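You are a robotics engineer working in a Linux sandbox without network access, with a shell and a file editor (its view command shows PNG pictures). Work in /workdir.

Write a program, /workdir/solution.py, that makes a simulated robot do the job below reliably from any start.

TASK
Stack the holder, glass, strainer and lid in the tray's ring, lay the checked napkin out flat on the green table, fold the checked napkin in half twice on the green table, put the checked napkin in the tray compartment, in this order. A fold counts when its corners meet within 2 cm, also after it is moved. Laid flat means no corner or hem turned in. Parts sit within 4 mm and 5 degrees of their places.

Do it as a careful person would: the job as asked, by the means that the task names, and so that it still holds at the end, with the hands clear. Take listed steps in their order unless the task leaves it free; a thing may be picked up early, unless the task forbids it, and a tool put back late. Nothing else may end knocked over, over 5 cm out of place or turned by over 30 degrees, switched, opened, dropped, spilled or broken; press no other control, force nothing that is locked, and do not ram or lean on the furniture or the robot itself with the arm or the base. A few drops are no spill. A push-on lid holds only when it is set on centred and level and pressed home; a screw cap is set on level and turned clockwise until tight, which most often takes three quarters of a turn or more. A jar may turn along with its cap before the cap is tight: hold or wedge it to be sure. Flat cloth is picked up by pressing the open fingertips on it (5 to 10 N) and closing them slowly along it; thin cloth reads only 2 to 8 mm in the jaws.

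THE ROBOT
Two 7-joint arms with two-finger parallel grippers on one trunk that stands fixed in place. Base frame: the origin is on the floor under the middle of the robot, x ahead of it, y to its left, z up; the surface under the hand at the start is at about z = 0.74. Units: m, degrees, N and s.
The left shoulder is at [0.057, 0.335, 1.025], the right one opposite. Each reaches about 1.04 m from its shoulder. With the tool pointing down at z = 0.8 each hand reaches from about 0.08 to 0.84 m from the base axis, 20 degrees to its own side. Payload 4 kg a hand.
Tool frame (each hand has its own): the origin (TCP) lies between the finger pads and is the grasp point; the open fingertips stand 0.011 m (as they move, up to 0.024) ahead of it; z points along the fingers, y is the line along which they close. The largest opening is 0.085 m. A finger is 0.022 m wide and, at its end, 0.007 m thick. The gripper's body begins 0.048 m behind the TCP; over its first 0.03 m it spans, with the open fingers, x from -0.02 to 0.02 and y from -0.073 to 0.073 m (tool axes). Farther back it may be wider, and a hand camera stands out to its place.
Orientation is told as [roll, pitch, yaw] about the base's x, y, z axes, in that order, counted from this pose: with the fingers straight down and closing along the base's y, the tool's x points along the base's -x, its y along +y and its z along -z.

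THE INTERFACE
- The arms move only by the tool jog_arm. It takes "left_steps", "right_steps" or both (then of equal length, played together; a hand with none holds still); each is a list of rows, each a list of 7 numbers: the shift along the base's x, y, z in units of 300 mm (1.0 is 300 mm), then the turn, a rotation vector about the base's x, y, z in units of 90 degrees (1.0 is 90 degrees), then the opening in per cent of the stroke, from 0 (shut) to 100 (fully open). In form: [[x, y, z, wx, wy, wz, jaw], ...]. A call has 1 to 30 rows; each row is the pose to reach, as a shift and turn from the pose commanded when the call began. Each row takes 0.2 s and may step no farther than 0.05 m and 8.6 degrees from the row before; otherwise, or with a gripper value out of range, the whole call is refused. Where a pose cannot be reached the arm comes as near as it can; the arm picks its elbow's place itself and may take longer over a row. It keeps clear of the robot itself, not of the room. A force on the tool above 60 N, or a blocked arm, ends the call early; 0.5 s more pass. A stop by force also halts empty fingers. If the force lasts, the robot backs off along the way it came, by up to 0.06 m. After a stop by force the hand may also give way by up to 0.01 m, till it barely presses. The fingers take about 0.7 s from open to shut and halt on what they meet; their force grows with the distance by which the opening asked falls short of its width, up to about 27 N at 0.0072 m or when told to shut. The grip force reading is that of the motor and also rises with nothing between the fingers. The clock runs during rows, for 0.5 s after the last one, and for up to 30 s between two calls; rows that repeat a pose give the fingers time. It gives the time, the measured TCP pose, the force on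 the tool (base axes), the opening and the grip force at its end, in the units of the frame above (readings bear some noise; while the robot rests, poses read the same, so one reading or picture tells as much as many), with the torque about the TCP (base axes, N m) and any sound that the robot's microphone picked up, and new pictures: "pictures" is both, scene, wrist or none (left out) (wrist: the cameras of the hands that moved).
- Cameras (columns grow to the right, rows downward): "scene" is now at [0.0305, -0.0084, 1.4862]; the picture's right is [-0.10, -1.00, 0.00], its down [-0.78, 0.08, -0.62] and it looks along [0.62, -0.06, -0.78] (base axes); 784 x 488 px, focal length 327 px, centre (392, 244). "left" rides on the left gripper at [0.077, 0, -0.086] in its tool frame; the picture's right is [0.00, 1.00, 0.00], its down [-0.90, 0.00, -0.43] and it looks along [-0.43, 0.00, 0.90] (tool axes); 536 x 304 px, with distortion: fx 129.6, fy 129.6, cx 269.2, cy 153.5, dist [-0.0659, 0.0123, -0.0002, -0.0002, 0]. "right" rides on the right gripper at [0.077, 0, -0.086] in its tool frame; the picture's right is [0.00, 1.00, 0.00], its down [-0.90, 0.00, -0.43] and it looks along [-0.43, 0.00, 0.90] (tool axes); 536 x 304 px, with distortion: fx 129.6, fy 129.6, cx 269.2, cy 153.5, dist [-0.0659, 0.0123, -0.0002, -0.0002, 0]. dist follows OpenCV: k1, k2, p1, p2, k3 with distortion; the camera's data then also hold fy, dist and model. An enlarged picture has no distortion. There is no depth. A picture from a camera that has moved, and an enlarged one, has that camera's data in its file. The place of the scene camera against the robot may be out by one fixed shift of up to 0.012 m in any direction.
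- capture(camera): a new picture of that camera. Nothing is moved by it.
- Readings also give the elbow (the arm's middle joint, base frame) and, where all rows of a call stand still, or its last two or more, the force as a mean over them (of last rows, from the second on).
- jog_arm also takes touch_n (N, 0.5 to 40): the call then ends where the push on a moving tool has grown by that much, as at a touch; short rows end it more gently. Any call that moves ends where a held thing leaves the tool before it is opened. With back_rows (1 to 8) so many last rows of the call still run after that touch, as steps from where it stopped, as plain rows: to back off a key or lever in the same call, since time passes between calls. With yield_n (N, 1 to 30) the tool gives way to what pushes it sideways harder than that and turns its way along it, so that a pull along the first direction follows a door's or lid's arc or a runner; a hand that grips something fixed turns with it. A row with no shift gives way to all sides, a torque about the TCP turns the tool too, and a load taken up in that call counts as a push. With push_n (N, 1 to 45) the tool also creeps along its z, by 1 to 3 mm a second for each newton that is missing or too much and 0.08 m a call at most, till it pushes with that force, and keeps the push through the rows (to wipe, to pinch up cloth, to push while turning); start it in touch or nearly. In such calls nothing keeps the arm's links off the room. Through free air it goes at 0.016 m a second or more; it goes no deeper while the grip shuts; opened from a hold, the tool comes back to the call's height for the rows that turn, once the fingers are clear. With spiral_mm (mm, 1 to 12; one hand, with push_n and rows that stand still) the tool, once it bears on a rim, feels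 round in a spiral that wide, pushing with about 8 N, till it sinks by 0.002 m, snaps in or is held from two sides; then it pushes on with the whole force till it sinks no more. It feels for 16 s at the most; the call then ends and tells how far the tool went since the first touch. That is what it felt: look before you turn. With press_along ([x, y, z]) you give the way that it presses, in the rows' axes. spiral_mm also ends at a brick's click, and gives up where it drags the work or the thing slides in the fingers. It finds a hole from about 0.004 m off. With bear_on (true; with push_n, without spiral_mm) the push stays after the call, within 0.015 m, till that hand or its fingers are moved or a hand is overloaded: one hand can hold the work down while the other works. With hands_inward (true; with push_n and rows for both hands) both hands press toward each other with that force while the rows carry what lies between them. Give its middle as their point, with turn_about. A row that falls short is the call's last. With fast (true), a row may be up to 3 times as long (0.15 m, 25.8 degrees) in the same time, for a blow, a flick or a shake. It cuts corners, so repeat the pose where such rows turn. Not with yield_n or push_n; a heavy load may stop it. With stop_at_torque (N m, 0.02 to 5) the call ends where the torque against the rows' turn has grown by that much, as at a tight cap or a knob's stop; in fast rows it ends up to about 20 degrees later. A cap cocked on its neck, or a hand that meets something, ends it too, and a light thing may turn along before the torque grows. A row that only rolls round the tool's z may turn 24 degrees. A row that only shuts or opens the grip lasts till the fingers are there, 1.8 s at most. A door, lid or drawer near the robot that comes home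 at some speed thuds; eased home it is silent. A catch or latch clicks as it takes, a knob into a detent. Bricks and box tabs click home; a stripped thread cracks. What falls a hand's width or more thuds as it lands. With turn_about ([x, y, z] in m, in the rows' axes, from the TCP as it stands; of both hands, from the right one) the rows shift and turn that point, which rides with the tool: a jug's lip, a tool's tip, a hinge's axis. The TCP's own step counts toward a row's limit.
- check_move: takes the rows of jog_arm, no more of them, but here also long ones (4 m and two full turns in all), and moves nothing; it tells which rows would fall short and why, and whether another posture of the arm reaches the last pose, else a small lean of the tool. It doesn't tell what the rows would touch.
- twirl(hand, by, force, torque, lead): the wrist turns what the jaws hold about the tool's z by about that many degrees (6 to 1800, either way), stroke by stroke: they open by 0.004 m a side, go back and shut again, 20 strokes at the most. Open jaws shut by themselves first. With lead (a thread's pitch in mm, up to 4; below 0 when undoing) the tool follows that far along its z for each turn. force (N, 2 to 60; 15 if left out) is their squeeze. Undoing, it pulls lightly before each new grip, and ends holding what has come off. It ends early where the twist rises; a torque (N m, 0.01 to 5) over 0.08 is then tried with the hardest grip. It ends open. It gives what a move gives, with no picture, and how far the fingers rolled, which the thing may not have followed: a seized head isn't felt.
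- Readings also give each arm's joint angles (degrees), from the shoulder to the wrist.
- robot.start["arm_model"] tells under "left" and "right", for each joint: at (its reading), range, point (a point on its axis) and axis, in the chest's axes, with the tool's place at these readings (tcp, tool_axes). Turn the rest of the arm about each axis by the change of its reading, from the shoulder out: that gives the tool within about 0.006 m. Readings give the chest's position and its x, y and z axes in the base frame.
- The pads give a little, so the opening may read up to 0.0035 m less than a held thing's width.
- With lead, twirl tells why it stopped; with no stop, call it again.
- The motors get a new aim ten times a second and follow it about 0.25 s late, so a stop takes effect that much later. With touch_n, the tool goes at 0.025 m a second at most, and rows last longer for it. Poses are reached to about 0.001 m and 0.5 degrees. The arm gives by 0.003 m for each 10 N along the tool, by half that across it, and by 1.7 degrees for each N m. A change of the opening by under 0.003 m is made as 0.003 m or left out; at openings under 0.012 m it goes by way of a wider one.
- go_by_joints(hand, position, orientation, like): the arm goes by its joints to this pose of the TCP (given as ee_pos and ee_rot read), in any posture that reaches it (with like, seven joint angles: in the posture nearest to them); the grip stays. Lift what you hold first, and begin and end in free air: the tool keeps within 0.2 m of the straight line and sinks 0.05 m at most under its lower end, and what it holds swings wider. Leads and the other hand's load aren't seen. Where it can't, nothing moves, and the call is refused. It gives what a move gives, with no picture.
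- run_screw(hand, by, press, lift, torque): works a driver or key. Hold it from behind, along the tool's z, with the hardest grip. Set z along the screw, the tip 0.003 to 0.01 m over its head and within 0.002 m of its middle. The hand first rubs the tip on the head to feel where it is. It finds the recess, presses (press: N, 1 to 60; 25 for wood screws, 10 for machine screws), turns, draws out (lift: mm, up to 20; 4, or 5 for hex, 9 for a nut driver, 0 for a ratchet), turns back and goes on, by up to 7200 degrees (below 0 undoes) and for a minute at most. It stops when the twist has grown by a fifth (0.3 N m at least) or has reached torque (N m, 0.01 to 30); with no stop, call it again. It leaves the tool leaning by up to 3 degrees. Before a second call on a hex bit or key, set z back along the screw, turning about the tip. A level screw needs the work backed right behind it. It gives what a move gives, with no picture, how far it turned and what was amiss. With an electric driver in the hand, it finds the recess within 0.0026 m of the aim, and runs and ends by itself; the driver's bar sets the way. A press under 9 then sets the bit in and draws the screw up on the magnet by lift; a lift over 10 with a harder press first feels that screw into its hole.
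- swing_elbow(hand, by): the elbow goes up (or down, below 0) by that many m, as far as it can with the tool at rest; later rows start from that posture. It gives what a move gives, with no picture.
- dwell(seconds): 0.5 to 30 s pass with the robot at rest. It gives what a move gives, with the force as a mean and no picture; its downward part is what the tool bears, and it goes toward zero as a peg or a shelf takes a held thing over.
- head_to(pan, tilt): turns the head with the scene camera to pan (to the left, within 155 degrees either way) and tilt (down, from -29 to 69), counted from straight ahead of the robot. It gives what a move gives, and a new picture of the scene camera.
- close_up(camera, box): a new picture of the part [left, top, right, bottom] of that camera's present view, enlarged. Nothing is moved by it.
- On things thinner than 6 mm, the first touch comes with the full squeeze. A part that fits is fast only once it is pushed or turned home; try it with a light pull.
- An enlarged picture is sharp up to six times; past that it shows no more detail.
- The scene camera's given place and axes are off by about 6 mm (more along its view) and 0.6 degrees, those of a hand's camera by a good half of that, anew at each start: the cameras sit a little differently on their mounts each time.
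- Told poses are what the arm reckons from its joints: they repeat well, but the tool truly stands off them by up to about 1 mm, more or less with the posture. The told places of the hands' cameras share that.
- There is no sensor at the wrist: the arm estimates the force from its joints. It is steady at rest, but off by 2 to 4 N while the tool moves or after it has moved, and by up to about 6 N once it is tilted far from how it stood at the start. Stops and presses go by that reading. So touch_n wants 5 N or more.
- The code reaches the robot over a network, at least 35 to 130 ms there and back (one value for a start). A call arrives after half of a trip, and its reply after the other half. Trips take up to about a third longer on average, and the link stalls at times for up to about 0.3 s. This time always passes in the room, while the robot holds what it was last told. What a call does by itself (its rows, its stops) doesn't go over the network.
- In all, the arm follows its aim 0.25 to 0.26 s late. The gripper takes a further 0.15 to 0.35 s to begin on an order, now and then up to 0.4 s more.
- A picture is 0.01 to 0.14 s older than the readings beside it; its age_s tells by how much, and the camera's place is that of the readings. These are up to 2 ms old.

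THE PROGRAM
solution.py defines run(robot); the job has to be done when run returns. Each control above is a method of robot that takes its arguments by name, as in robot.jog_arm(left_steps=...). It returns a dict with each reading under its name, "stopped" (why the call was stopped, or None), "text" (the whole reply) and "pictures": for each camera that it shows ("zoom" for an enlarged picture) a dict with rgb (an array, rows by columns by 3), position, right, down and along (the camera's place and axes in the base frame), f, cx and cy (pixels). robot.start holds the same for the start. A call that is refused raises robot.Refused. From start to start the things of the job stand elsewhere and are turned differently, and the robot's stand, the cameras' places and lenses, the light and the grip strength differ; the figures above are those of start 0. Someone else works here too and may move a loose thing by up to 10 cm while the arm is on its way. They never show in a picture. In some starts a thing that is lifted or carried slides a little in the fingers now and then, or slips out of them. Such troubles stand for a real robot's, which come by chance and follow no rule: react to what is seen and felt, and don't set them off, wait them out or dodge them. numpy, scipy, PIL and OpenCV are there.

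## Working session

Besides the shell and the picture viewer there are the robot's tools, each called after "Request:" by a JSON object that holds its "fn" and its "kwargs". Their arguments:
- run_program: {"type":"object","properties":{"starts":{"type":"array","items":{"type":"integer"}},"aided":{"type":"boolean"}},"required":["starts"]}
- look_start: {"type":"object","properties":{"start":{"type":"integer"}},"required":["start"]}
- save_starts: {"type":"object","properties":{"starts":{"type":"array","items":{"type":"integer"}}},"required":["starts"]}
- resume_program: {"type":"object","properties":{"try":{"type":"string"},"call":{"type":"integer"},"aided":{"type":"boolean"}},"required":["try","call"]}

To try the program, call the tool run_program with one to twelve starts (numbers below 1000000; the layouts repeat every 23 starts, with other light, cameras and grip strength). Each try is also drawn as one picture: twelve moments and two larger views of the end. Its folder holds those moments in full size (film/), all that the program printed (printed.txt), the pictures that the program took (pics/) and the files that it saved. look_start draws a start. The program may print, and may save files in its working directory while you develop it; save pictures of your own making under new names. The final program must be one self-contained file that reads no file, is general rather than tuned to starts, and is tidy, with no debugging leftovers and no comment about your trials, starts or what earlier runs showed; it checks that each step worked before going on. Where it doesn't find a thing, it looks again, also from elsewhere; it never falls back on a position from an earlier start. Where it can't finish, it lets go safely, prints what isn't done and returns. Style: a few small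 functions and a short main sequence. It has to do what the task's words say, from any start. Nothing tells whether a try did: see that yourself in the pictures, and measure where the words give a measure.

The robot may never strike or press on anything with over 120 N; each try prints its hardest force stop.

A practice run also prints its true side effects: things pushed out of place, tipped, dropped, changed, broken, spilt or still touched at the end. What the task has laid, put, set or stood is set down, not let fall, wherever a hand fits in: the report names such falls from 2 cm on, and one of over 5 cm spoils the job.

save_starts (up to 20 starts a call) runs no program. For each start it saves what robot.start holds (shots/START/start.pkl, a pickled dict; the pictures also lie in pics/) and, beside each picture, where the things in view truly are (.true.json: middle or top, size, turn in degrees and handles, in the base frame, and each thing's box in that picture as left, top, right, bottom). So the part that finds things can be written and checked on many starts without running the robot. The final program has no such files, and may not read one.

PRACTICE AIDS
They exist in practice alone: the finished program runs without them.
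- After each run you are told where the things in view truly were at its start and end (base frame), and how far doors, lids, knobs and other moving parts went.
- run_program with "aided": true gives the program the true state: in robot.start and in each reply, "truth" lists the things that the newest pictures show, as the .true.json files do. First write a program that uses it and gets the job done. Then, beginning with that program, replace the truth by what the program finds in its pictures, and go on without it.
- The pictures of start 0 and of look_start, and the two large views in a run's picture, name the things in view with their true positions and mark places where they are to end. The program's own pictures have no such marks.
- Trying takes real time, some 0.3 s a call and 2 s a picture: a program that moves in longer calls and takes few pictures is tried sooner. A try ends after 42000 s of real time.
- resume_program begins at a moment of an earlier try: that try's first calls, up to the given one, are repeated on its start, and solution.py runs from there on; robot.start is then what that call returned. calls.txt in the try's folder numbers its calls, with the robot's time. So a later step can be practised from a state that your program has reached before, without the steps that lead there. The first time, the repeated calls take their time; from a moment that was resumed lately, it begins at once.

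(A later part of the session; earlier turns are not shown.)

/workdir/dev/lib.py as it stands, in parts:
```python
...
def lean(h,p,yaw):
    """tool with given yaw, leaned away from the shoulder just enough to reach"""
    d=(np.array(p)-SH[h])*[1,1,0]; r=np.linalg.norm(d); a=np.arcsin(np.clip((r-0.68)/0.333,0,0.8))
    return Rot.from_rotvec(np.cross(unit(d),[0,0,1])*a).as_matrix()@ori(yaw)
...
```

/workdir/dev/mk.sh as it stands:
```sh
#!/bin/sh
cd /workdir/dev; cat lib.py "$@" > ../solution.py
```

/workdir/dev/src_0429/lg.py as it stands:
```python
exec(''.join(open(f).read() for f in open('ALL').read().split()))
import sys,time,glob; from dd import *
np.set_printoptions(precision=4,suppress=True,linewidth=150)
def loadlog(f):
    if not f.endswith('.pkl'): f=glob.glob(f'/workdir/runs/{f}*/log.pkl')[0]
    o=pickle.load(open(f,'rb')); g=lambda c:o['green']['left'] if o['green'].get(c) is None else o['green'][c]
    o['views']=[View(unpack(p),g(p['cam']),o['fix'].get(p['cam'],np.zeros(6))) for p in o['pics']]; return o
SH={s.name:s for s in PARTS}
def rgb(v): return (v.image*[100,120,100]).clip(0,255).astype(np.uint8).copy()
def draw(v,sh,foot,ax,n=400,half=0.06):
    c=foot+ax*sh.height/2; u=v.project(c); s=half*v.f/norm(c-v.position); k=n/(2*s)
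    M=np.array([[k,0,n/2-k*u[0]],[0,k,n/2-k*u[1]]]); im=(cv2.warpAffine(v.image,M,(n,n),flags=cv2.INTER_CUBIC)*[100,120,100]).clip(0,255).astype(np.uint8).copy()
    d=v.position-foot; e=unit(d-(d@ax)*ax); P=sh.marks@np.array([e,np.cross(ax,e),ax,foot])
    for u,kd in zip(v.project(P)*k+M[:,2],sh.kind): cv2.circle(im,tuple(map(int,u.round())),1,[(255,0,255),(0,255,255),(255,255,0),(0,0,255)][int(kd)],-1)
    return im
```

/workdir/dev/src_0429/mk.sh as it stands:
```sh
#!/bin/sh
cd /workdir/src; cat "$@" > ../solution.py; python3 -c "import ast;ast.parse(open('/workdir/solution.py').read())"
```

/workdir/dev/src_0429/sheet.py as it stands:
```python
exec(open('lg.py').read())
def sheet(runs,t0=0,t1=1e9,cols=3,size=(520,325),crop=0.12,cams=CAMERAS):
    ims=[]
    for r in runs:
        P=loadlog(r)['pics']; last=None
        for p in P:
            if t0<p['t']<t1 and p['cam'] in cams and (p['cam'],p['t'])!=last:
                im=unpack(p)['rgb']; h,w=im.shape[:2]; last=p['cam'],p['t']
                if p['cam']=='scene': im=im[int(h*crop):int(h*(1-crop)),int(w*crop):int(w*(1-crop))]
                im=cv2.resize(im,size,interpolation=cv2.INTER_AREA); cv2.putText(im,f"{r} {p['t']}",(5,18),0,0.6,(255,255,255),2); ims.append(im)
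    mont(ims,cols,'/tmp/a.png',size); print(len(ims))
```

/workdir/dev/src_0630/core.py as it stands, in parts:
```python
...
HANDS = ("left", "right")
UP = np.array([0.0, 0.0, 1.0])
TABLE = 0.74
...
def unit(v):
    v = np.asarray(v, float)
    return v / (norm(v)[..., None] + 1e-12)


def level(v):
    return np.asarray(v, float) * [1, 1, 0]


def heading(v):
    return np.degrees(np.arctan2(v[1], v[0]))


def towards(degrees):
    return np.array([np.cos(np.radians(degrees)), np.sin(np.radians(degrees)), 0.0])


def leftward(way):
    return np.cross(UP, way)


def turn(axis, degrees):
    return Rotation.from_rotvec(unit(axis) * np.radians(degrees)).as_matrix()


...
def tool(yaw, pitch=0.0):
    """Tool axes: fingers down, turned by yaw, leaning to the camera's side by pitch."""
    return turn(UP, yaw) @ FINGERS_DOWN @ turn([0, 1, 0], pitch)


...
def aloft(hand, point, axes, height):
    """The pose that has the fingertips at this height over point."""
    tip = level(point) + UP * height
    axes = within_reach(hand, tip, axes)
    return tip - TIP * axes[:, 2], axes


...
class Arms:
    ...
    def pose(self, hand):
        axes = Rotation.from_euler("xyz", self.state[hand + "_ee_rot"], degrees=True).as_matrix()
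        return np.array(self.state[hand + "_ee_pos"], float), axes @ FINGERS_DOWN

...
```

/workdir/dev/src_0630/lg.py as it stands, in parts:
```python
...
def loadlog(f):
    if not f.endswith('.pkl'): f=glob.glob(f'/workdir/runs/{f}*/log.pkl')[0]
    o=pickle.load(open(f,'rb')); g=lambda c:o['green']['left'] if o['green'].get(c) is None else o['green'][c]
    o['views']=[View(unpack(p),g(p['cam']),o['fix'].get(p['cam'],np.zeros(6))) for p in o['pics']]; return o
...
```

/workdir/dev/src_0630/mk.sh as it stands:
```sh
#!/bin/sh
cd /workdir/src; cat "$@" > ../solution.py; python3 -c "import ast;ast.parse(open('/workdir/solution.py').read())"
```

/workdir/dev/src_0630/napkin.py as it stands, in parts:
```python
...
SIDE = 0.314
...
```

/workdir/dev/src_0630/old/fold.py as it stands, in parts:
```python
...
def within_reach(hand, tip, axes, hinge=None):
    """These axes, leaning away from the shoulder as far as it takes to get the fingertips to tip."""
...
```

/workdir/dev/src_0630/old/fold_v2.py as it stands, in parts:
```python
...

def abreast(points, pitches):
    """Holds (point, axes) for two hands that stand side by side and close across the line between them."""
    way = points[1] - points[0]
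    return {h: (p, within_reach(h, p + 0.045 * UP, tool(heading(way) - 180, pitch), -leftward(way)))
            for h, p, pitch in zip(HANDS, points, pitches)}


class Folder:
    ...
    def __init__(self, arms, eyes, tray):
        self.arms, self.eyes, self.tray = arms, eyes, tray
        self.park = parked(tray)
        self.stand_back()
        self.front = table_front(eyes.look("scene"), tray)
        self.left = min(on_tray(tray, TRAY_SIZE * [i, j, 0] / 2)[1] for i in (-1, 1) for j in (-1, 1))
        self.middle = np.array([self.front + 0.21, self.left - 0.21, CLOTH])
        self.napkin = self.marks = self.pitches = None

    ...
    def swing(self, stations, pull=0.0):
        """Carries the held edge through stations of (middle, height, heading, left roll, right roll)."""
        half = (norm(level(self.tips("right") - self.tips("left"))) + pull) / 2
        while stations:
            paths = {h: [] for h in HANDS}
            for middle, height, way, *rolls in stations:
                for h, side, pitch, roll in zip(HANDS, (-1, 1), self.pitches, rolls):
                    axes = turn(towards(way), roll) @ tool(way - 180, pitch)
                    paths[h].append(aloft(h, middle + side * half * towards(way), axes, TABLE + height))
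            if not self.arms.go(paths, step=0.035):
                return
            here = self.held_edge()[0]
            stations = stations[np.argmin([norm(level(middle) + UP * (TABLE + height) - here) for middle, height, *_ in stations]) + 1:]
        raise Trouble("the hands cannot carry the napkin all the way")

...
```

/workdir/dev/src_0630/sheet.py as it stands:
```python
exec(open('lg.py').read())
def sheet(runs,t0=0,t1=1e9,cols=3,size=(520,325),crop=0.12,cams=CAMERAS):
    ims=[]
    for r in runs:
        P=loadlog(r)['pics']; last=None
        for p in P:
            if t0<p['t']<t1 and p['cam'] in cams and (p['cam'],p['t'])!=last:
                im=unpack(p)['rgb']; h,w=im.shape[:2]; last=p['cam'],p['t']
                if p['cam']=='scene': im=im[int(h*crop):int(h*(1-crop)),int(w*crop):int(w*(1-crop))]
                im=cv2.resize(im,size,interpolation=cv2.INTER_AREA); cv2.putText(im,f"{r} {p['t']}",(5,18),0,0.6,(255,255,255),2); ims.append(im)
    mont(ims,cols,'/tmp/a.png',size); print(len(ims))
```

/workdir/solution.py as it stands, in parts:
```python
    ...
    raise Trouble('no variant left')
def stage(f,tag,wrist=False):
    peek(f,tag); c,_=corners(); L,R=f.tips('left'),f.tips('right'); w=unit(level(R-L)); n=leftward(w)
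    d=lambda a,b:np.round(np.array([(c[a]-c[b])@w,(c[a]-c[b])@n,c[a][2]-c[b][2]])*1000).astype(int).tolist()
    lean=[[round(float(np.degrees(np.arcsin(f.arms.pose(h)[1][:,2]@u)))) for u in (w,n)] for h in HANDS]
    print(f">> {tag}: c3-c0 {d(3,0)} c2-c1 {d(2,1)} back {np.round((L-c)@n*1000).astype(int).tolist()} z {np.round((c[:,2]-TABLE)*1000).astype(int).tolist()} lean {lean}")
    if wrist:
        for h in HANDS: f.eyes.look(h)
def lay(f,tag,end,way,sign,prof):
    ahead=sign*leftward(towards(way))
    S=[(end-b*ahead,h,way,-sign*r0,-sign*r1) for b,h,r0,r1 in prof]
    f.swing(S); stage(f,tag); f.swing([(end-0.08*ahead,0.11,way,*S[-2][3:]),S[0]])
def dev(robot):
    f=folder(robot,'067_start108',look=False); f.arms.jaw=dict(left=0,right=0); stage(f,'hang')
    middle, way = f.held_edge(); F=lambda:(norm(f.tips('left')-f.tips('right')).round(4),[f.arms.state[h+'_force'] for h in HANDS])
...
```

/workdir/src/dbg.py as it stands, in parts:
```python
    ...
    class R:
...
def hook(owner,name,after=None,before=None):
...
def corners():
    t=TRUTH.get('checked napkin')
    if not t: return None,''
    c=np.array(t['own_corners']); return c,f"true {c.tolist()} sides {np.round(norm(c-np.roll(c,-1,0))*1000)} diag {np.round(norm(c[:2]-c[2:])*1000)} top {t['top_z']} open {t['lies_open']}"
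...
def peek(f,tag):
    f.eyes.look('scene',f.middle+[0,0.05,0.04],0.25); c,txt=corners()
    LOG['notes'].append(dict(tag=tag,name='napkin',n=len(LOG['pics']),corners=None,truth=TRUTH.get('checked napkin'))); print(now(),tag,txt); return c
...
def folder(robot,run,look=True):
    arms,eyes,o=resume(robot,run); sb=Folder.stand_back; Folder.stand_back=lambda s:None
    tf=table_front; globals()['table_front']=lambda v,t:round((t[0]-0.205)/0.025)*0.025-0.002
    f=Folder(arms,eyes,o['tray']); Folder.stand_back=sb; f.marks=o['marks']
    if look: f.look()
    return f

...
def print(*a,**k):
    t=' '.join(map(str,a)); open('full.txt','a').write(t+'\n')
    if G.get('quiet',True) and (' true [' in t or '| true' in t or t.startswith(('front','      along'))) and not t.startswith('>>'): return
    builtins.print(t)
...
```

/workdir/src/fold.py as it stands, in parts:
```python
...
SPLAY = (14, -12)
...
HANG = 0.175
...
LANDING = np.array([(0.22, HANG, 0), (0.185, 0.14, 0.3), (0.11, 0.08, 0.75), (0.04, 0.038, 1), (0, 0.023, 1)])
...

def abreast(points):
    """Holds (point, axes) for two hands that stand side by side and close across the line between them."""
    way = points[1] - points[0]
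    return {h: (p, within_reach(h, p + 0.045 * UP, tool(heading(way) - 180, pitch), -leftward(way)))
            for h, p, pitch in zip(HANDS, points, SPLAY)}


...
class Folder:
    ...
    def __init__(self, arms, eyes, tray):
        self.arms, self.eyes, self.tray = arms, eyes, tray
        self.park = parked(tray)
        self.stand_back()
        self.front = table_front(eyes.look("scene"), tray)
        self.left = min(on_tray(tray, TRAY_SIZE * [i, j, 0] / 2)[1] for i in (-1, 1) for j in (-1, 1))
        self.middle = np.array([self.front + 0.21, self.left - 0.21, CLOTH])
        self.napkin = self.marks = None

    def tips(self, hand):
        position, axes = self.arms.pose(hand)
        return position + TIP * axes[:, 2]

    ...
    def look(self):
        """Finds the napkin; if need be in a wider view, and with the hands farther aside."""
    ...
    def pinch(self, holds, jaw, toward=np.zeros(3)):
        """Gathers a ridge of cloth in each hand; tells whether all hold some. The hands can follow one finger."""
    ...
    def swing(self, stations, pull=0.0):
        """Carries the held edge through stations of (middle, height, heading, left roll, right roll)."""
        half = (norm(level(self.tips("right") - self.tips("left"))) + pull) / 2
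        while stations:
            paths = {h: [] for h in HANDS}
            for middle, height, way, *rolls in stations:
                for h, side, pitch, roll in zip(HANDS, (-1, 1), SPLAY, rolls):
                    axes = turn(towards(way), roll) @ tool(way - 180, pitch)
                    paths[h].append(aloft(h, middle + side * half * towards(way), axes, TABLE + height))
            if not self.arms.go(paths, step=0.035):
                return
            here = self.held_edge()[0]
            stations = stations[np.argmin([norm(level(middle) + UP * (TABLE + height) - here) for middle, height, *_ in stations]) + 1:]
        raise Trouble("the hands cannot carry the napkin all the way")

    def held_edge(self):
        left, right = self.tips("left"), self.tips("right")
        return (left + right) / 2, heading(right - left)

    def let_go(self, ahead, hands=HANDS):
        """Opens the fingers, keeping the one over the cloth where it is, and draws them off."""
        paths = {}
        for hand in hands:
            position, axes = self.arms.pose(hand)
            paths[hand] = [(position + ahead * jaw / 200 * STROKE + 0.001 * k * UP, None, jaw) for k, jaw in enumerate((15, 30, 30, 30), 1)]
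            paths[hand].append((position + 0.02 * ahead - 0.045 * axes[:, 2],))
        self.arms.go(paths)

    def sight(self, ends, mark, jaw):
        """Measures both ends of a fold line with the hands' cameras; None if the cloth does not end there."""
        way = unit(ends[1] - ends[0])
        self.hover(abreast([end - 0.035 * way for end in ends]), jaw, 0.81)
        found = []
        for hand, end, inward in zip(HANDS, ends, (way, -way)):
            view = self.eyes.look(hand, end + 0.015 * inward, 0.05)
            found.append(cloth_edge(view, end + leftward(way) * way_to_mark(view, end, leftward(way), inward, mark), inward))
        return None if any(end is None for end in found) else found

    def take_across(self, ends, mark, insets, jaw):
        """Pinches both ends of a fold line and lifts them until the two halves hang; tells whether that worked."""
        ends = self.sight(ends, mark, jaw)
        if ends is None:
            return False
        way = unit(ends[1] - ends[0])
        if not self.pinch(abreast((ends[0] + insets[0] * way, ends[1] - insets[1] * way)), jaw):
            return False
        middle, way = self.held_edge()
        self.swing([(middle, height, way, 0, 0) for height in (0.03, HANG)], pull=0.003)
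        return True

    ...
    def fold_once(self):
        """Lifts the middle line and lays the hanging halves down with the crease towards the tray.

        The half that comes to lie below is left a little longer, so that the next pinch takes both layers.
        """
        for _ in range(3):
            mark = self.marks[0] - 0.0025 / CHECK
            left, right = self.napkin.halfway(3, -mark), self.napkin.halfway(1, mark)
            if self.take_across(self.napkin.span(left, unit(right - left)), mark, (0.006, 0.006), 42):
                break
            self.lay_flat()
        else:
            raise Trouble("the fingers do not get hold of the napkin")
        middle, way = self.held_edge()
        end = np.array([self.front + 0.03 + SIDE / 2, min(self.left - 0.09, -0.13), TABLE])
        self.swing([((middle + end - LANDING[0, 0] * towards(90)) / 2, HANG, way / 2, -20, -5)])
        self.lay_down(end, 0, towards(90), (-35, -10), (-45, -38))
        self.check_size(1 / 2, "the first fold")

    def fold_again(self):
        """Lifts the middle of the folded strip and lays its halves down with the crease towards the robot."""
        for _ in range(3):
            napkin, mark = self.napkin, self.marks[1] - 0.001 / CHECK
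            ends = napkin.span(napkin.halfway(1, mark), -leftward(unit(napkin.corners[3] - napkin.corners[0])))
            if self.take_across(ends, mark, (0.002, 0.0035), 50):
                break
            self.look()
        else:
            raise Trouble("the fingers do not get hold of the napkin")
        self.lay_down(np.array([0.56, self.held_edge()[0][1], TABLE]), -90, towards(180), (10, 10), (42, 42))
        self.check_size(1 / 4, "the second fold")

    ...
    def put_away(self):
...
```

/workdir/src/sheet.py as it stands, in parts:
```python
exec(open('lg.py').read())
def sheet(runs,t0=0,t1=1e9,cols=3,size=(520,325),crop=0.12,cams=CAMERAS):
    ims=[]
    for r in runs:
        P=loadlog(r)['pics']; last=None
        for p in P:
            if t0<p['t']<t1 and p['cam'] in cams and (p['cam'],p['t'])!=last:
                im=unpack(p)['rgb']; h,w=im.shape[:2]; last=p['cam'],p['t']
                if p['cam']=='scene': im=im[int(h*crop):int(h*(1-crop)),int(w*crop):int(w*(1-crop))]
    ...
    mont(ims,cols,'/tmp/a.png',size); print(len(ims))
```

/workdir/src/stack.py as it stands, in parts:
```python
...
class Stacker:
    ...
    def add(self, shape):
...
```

View /tmp/a.png

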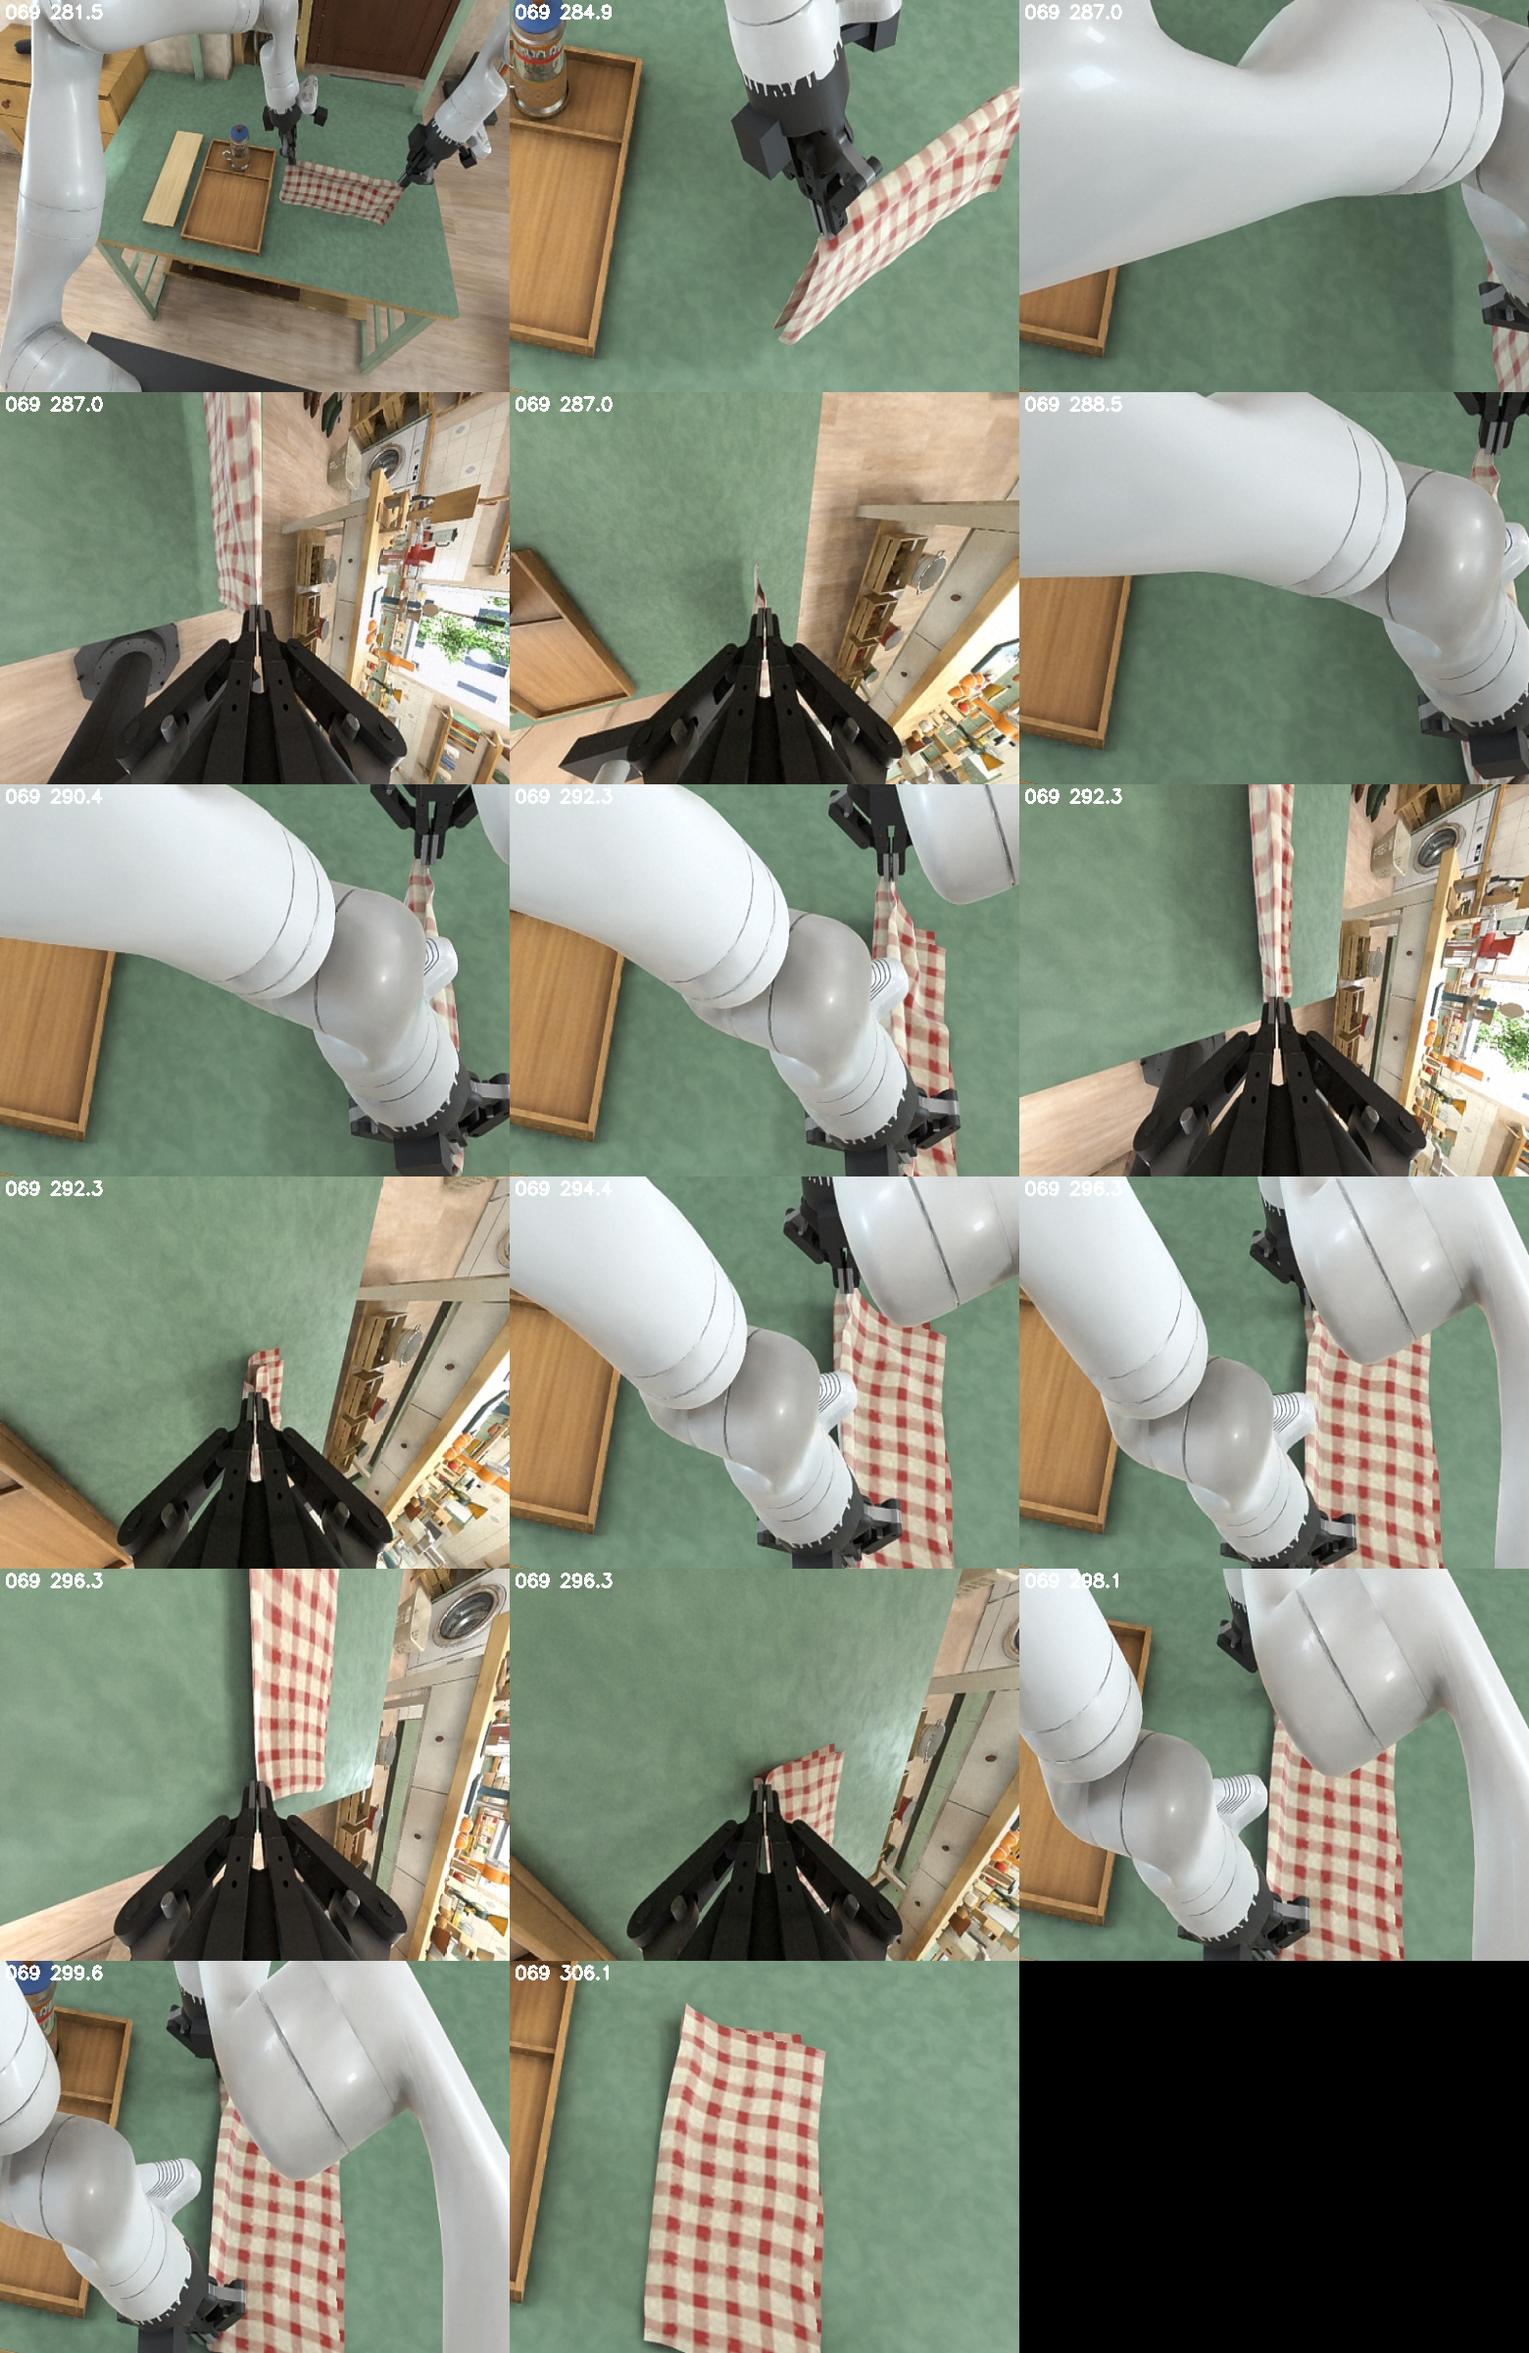

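```bash
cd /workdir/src
cat > xe.py <<'EOF'
def dev(robot):
    f=folder(robot,'067_start108',look=False); A=f.arms; A.jaw=dict(left=0,right=0)
    middle,way=f.held_edge(); first=True
    for xe,yc,pr,last,fst in product((0.325,0.425),(-0.17,-0.21,-0.25),(0,15),((-45,-45),(-55,-45)),((-35,-10),(-45,-10))):
        end=np.array([xe+0.015+SIDE/2,yc,TABLE])
        st=[(middle,HANG,way,0,0),((middle+end-LANDING[0,0]*towards(90))/2,HANG,way/2,-20,-5)]+[(end-b*towards(90),h,0,*np.add(fst,s*np.subtract(last,fst))) for b,h,s in LANDING]
        steps={}; lean={}
        for h,side,pitch,k in zip(HANDS,(-1,1),(14,pr),(3,4)):
            p0,a0=A.pose(h); R=[]; lean[h]=[]
            for s in st:
                p,a=aloft(h,s[0]+side*0.143*towards(s[2]),turn(towards(s[2]),s[k])@tool(s[2]-180,pitch),TABLE+s[1])
                R.append([*(p-p0)/0.3,*Rotation.from_matrix(a@a0.T).as_rotvec()/(np.pi/2),0]); lean[h].append(np.round(np.degrees(np.arcsin(a[:2,2]))).astype(int).tolist())
            steps[h+'_steps']=np.array(R).tolist()
        r=robot.check_move(**steps)
        t=r['text'] if first else r['text'][:170].replace('\n',' | '); first=False
        print(xe,yc,pr,last,fst,lean['left'][2],lean['right'][-1],t)
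EOF
./mk.sh $(cat ALL) dbg.py xe.py
```

```text
(no output)
```

Request:
{"fn": "resume_program", "kwargs": {"try": "067_start108", "call": 195, "aided": true}}

```text
start 108: the program ran to its end; ended at 288 s after 53 calls; force stops 0; side effects: tea napkin is still touched; picture: runs/072_start108/film.png
truly, at the start (base frame, m): glass holder middle [0.771, 0.412, 0.78], turned 177.0 degrees; tea glass middle [0.633, 0.53, 0.769], turned -175.0 degrees; tea strainer middle [0.545, 0.398, 0.783], turned -89.0 degrees; strainer lid middle [0.461, 0.374, 0.766], turned 121.0 degrees; checked napkin middle [0.626, -0.146, 0.752], its own corners [[0.54, -0.042, 0.741], [0.433, -0.187, 0.741], [0.721, -0.245, 0.741], [0.818, -0.098, 0.741]], 56% lying open; green table top [0.715, 0.11, 0.74], turned -90.0 degrees; tray compartment top [0.528, 0.195, 0.746], turned -90.0 degrees; narrow board middle [0.6, 0.399, 0.746], turned -89.0 degrees; tea tray middle [0.58, 0.195, 0.75], turned -90.0 degrees
truly, at the end (base frame, m): glass holder middle [0.684, 0.208, 0.775], turned 115.0 degrees; tea glass middle [0.689, 0.195, 0.801], turned 93.0 degrees; tea strainer middle [0.689, 0.194, 0.824], turned -98.0 degrees; strainer lid middle [0.691, 0.194, 0.863], turned 121.0 degrees; checked napkin middle [0.565, -0.122, 0.844], its own corners [[0.566, 0.041, 0.778], [0.55, -0.27, 0.766], [0.55, -0.275, 0.768], [0.579, 0.037, 0.776]], 12% lying open; green table top [0.715, 0.11, 0.74], turned -90.0 degrees; tray compartment top [0.528, 0.195, 0.746], turned -90.0 degrees; tea tray middle [0.58, 0.195, 0.75], turned -90.0 degrees; narrow board middle [0.6, 0.399, 0.746], turned -89.0 degrees
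t pose)
0.425 -0.17 15 (-45, -45) (-45, -10) [14, -43] [18, -42] every row is in reach
0.425 -0.17 15 (-55, -45) (-35, -10) [14, -34] [18, -42] every row is in reach
0.425 -0.17 15 (-55, -45) (-45, -10) [14, -43] [18, -42] every row is in reach
0.425 -0.21 0 (-45, -45) (-35, -10) [14, -34] [13, -42] left hand would fall short: row 3, 4 (row 3: the arm would meet the other arm; short by 0.028 m and 5.0 degrees; another posture of the arm reaches the last pose)
0.425 -0.21 0 (-45, -45) (-45, -10) [14, -43] [13, -42] left hand would fall short: row 6 (row 6: the arm would meet the other arm; short by 0.012 m and 0.0 degrees; another posture of the arm reaches the last pose)
0.425 -0.21 0 (-55, -45) (-35, -10) [14, -34] [13, -42] left hand would fall short: row 3, 4 (row 3: the arm would meet the other arm; short by 0.028 m and 5.0 degrees; another posture of the arm reaches the last pose)
0.425 -0.21 0 (-55, -45) (-45, -10) [14, -43] [13, -42] every row is in reach
0.425 -0.21 15 (-45, -45) (-35, -10) [14, -34] [15, -43] left hand would fall short: row 6 (row 6: the arm would meet the other arm; short by 0.032 m and 1.0 degrees; another posture of the arm reaches the last pose)
0.425 -0.21 15 (-45, -45) (-45, -10) [14, -43] [15, -43] left hand would fall short: row 6 (row 6: the arm would meet the other arm; short by 0.022 m and 0.0 degrees; another posture of the arm reaches the last pose)
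0.425 -0.21 15 (-55, -45) (-35, -10) [14, -34] [15, -43] every row is in reach
0.425 -0.21 15 (-55, -45) (-45, -10) [14, -43] [15, -43] every row is in reach
0.425 -0.25 0 (-45, -45) (-35, -10) [15, -36] [10, -43] left hand would fall short: row 3, 4 (row 3: the arm would meet the other arm; short by 0.045 m and 8.0 degrees; another posture of the arm reaches the last pose)
0.425 -0.25 0 (-45, -45) (-45, -10) [14, -43] [10, -43] every row is in reach
0.425 -0.25 0 (-55, -45) (-35, -10) [15, -36] [10, -43] left hand would fall short: row 3 (row 3: the arm would meet the other arm; short by 0.045 m and 8.0 degrees; another posture of the arm reaches the last pose)
0.425 -0.25 0 (-55, -45) (-45, -10) [14, -43] [10, -43] every row is in reach
0.425 -0.25 15 (-45, -45) (-35, -10) [15, -36] [15, -43] every row is in reach
0.425 -0.25 15 (-45, -45) (-45, -10) [14, -43] [15, -43] every row is in reach
0.425 -0.25 15 (-55, -45) (-35, -10) [15, -36] [15, -43] every row is in reach
0.425 -0.25 15 (-55, -45) (-45, -10) [14, -43] [15, -43] every row is in reach
real 157.56377840042114
```

```bash
cd /workdir; cut -c1-135 runs/072_start108/printed.txt | sed 's/ would fall short//; s/the arm would meet the other arm/MEET/; s/every row is in reach/ok/' | head -36
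```

```text
0.325 -0.17 0 (-45, -45) (-35, -10) [14, -34] [1, -44] ok
0.325 -0.17 0 (-45, -45) (-45, -10) [14, -43] [1, -44] ok
0.325 -0.17 0 (-55, -45) (-35, -10) [14, -34] [1, -44] ok
0.325 -0.17 0 (-55, -45) (-45, -10) [14, -43] [1, -44] ok
0.325 -0.17 15 (-45, -45) (-35, -10) [14, -34] [15, -43] ok
0.325 -0.17 15 (-45, -45) (-45, -10) [14, -43] [15, -43] ok
0.325 -0.17 15 (-55, -45) (-35, -10) [14, -34] [15, -43] ok
0.325 -0.17 15 (-55, -45) (-45, -10) [14, -43] [15, -43] ok
0.325 -0.21 0 (-45, -45) (-35, -10) [14, -34] [0, -45] left hand: row 3 (row 3: MEET; shor
0.325 -0.21 0 (-45, -45) (-45, -10) [14, -43] [0, -45] ok
0.325 -0.21 0 (-55, -45) (-35, -10) [14, -34] [0, -45] left hand: row 3 (row 3: MEET; shor
0.325 -0.21 0 (-55, -45) (-45, -10) [14, -43] [0, -45] ok
0.325 -0.21 15 (-45, -45) (-35, -10) [14, -34] [15, -43] ok
0.325 -0.21 15 (-45, -45) (-45, -10) [14, -43] [15, -43] ok
0.325 -0.21 15 (-55, -45) (-35, -10) [14, -34] [15, -43] ok
0.325 -0.21 15 (-55, -45) (-45, -10) [14, -43] [15, -43] ok
0.325 -0.25 0 (-45, -45) (-35, -10) [14, -34] [0, -45] left hand: row 3, 4, 6 (row 3: MEET
0.325 -0.25 0 (-45, -45) (-45, -10) [14, -43] [0, -45] ok
0.325 -0.25 0 (-55, -45) (-35, -10) [14, -34] [0, -45] left hand: row 3, 4 (row 3: MEET; s
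0.325 -0.25 0 (-55, -45) (-45, -10) [14, -43] [0, -45] ok
0.325 -0.25 15 (-45, -45) (-35, -10) [14, -34] [15, -43] ok
0.325 -0.25 15 (-45, -45) (-45, -10) [14, -43] [15, -43] ok
0.325 -0.25 15 (-55, -45) (-35, -10) [14, -34] [15, -43] ok
0.325 -0.25 15 (-55, -45) (-45, -10) [14, -43] [15, -43] ok
0.425 -0.17 0 (-45, -45) (-35, -10) [14, -34] [16, -40] ok
0.425 -0.17 0 (-45, -45) (-45, -10) [14, -43] [16, -40] ok
0.425 -0.17 0 (-55, -45) (-35, -10) [14, -34] [16, -40] ok
0.425 -0.17 0 (-55, -45) (-45, -10) [14, -43] [16, -40] ok
0.425 -0.17 15 (-45, -45) (-35, -10) [14, -34] [18, -42] left hand: row 6 (row 6: MEET; sh
0.425 -0.17 15 (-45, -45) (-45, -10) [14, -43] [18, -42] ok
0.425 -0.17 15 (-55, -45) (-35, -10) [14, -34] [18, -42] ok
0.425 -0.17 15 (-55, -45) (-45, -10) [14, -43] [18, -42] ok
0.425 -0.21 0 (-45, -45) (-35, -10) [14, -34] [13, -42] left hand: row 3, 4 (row 3: MEET; 
0.425 -0.21 0 (-45, -45) (-45, -10) [14, -43] [13, -42] left hand: row 6 (row 6: MEET; sho
0.425 -0.21 0 (-55, -45) (-35, -10) [14, -34] [13, -42] left hand: row 3, 4 (row 3: MEET; 
0.425 -0.21 0 (-55, -45) (-45, -10) [14, -43] [13, -42] ok
```

```bash
cd /workdir/src; grep -n "def fold_again" -A18 ../dev/src_0630/fold.py | tail -8; python3 - <<'EOF'
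import re
s=open('fold.py').read()
s=s.replace('''def abreast(points):
    """Holds (point, axes) for two hands that stand side by side and close across the line between them."""
    way = points[1] - points[0]
    return {h: (p, within_reach(h, p + 0.045 * UP, tool(heading(way) - 180, pitch), -leftward(way)))
            for h, p, pitch in zip(HANDS, points, SPLAY)}''','''def abreast(points, pitches):
    """Holds (point, axes) for two hands that stand side by side and close across the line between them."""
    way = points[1] - points[0]
    return {h: (p, within_reach(h, p + 0.045 * UP, tool(heading(way) - 180, pitch), -leftward(way)))
            for h, p, pitch in zip(HANDS, points, pitches)}''')
s=s.replace("self.napkin = self.marks = None","self.napkin = self.marks = self.pitches = None")
s=s.replace("zip(HANDS, (-1, 1), SPLAY, rolls)","zip(HANDS, (-1, 1), self.pitches, rolls)")
s=s.replace("abreast([end - 0.035 * way for end in ends])","abreast([end - 0.035 * way for end in ends], SPLAY)")
s=s.replace("def take_across(self, ends, mark, insets, jaw):","def take_across(self, ends, mark, insets, pitches, jaw):")
s=s.replace("if not self.pinch(abreast((ends[0] + insets[0] * way, ends[1] - insets[1] * way)), jaw):\n            return False\n","if not self.pinch(abreast((ends[0] + insets[0] * way, ends[1] - insets[1] * way), pitches), jaw):\n            return False\n        self.pitches = pitches\n")
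s=s.replace("mark, (0.006, 0.006), 42)","mark, (0.006, 0.022), (14, 14), 42)")
s=s.replace("mark, (0.002, 0.0035), 50)","mark, (0.002, 0.0035), SPLAY, 50)")
s=s.replace("[self.front + 0.03 + SIDE / 2, min(self.left - 0.09, -0.13), TABLE]","[self.front + 0.02 + SIDE / 2, min(self.left - 0.11, -0.19), TABLE]")
s=s.replace("way / 2, -20, -5)","way / 2, -25, -5)").replace("(-35, -10), (-45, -38)","(-45, -10), (-52, -43)")
s=s.replace("(10, 10), (42, 42)","(25, 25), (43, 43)")
s=s.replace("paths[hand].append((position + 0.02 * ahead - 0.045 * axes[:, 2],))","paths[hand].append(aloft(hand, self.tips(hand) + 0.045 * ahead, axes, self.tips(hand)[2] + 0.03))")
open('fold.py','w').write(s)
x=open('xe.py').read()
open('xe.py','w').write('''def stage(f,tag,wrist=False):
    peek(f,tag); c,_=corners(); L,R=f.tips('left'),f.tips('right'); w=unit(level(R-L)); n=leftward(w)
    if c is None: return
    d=lambda a,b:np.round(np.array([(c[a]-c[b])@w,(c[a]-c[b])@n,c[a][2]-c[b][2]])*1000).astype(int).tolist()
    lean=[[round(float(np.degrees(np.arcsin(f.arms.pose(h)[1][:,2]@u)))) for u in (w,n)] for h in HANDS]
    print(f">> {tag}: c3-c0 {d(3,0)} c2-c1 {d(2,1)} back {np.round((L-c)@n*1000).astype(int).tolist()} z {np.round((c[:,2]-TABLE)*1000).astype(int).tolist()} lean {lean}")
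    if wrist:
        for h in HANDS: f.eyes.look(h)
def dev(robot):
    f=folder(robot,'067_start108')
    hook(Folder,'let_go',before=lambda f,*a:stage(f,'laid'))
    f.fold_once(); f.fold_again(); f.put_away()
''')
EOF
./mk.sh $(cat ALL) dbg.py xe.py; grep -n "def hand_points" -A16 *.py | head -30
```

```text
232-        self.swing([(end - back * ahead, height, -90, roll, roll) for back, height, roll in
233-                    ((0.215, 0.175, 0), (0.18, 0.14, 5), (0.105, 0.08, 15), (0.025, 0.016, 25), (0, 0.014, 25))])
234-        self.let_go(ahead)
235-        self.check_size(1 / 4, "the second fold")
236-
237-    def scoop(self, ahead):
238-        """Takes the middle of the crease that faces about this way with the left hand; gives the way it truly faces."""
239-        for _ in range(3):
stack.py:10:def hand_points(position, axes, width):
stack.py-11-    """Points on the outside of the gripper and its camera."""
stack.py-12-    tip, half = fingertips(width), width / 2
stack.py-13-    slices = [(0.011, half + 0.007, tip), (0.011, half + 0.012, tip - 0.018), (0.012, half + 0.024, tip - 0.036),
stack.py-14-              (0.02, half + 0.031, -0.048), (0.02, 0.073, -0.078), (0.04, 0.06, -0.11), (0.045, 0.045, -0.16)]
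stack.py-15-    points = [(i * x, j * y, z) for x, y, z in slices for i in (-1, 0, 1) for j in (-1, 1)]
stack.py-16-    points += [(i * 0.011, j * half, tip) for i in (-1, 1) for j in (-1, 1)]
stack.py-17-    points += [(i * 0.02, j, -0.048) for i in (-1, 0, 1) for j in (-0.02, 0, 0.02)]
stack.py-18-    points += [(i * x, j, z) for i in (-1, 1) for x, z in ((0.06, -0.07), (0.095, -0.085)) for j in (-0.022, 0.022)]
stack.py-19-    return position + np.array(points) @ axes.T
stack.py-20-
stack.py-21-
stack.py-22-def clearance(position, axes, width, things):
stack.py-23-    points = hand_points(position, axes, width)
stack.py-24-    return min([thing.gap(points) for thing in things] + [points[:, 2].min() - TABLE + 0.005])
stack.py-25-
stack.py-26-
```

Request:
{"fn": "resume_program", "kwargs": {"try": "067_start108", "call": 181, "aided": true}}

```text
start 108: the program ran to its end; ended at 356 s after 64 calls; force stops 0; side effects: none; picture: runs/073_start108/film.png
truly, at the start (base frame, m): glass holder middle [0.771, 0.412, 0.78], turned 177.0 degrees; tea glass middle [0.633, 0.53, 0.769], turned -175.0 degrees; tea strainer middle [0.545, 0.398, 0.783], turned -89.0 degrees; strainer lid middle [0.461, 0.374, 0.766], turned 121.0 degrees; checked napkin middle [0.626, -0.146, 0.752], its own corners [[0.54, -0.042, 0.741], [0.433, -0.187, 0.741], [0.721, -0.245, 0.741], [0.818, -0.098, 0.741]], 56% lying open; green table top [0.715, 0.11, 0.74], turned -90.0 degrees; tray compartment top [0.528, 0.195, 0.746], turned -90.0 degrees; narrow board middle [0.6, 0.399, 0.746], turned -89.0 degrees; tea tray middle [0.58, 0.195, 0.75], turned -90.0 degrees
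truly, at the end (base frame, m): glass holder middle [0.684, 0.208, 0.775], turned 115.0 degrees; tea glass middle [0.689, 0.195, 0.801], turned 93.0 degrees; tea strainer middle [0.689, 0.194, 0.824], turned -98.0 degrees; strainer lid middle [0.691, 0.194, 0.863], turned 121.0 degrees; checked napkin middle [0.534, 0.197, 0.749], its own corners [[0.458, 0.114, 0.748], [0.474, 0.115, 0.753], [0.477, 0.115, 0.75], [0.459, 0.113, 0.749]], 28% lying open; green table top [0.715, 0.11, 0.74], turned -90.0 degrees; tray compartment top [0.528, 0.195, 0.746], turned -90.0 degrees; narrow board middle [0.6, 0.399, 0.746], turned -89.0 degrees; tea tray middle [0.58, 0.195, 0.75], turned -90.0 degrees
truly, parts that move: work kitchen light switch turns from 0 (shut) to 14 (open) degrees: 14 at the start, 14 to 14 on the way, 14 at the end; hall light switch turns from 0 (shut) to 14 (open) degrees: 14 at the start, 14 to 14 on the way, 14 at the end; shoe brush drawer slides from 0 (shut) to 192 (open) mm: 0 at the start, 0 to 0 on the way, 0 at the end
268.0 sight -0.26506284292913157 shift [[0.9, 0.6], [0.1, -0.8]] ends [[0.567, 0.0309], [0.5598, -0.2814]]
280.1 pinch True [(0.0024, 4.0, 4.3), (0.002, 11.5, 4.4)] drift [0.4, 0.5]
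>> hang: c3-c0 [4, -4, 0] c2-c1 [-4, -6, 2] c1-c0 [-18, -309, -4] c2-c0 [-22, -315, -2] max 316
      grips [(0.0024, 4.0), (0.002, 11.8)]
>> laid: c3-c0 [3, -5, 0] c2-c1 [8, 1, -4] back [133, 139, 138, 138] z [1, 6, 2, 1] lean [[14, -50], [14, -41]]
299.4 == fold_once done; real 253
>> fold_once: c3-c0 [3, -5, 0] c2-c1 [8, 1, -4] c1-c0 [312, -6, 5] c2-c0 [320, -5, 1] max 320
304.7 sight -0.28220302681910026 shift [[3.1, 3.2], [0.7, -0.4]] ends [[0.5378, -0.1761], [0.5358, -0.3396]]
      stagger [-11.2 -11.3]
313.1 pinch True [(0.002, 28.8, 9.0), (0.0028, 29.2, 5.4)] drift [1.3, 0.4]
>> hang: c3-c0 [1, -1, -2] c2-c1 [-6, 4, -3] c1-c0 [37, 12, 4] c2-c0 [31, 16, 1] max 39
      grips [(0.002, 29.1), (0.0028, 28.6)]
>> laid: c3-c0 [0, 5, 2] c2-c1 [-6, 0, -6] back [-134, -139, -139, -139] z [1, 10, 4, 3] lean [[14, 42], [-12, 42]]
326.5 == fold_again done; real 467
>> fold_again: c3-c0 [6, 0, 2] c2-c1 [1, 5, -4] c1-c0 [5, 12, 7] c2-c0 [6, 17, 3] max 18
341.1 pinch True [(0.0032, 28.3, 4.0)] drift [13.0]
>> scooped: c3-c0 [6, 1, 2] c2-c1 [1, 4, -2] c1-c0 [4, 13, 6] c2-c0 [5, 17, 4] max 18
>> laid: c3-c0 [2, 2, 0] c2-c1 [0, 2, -3] back [54, 37, 35, 52] z [9, 13, 10, 9] lean [[20, 0], [0, 0]]
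355.6 == put_away done; real 653
>> put_away: c3-c0 [1, -1, 1] c2-c1 [3, 0, -3] c1-c0 [16, 1, 5] c2-c0 [19, 1, 2] max 19
real 653.0344047546387
```

```bash
cd /workdir/src; python3 - <<EOF
exec(open('sheet.py').read())
o=loadlog('073'); print([(i,p['cam'],p['t']) for i,p in enumerate(o['pics'])])
sheet(['073'],t0=279,cols=4,size=(480,400),crop=0.2)
EOF
```

```text
[(0, 'scene', 262.8), (1, 'scene', 262.8), (2, 'left', 268.0), (3, 'right', 268.0), (4, 'scene', 270.0), (5, 'scene', 280.1), (6, 'scene', 282.8), (7, 'scene', 290.6), (8, 'scene', 299.4), (9, 'scene', 299.4), (10, 'left', 304.7), (11, 'right', 304.7), (12, 'scene', 306.5), (13, 'scene', 313.1), (14, 'scene', 315.0), (15, 'scene', 319.6), (16, 'scene', 326.5), (17, 'left', 334.1), (18, 'scene', 335.2), (19, 'scene', 341.1), (20, 'scene', 349.6), (21, 'scene', 355.6)]
16
```

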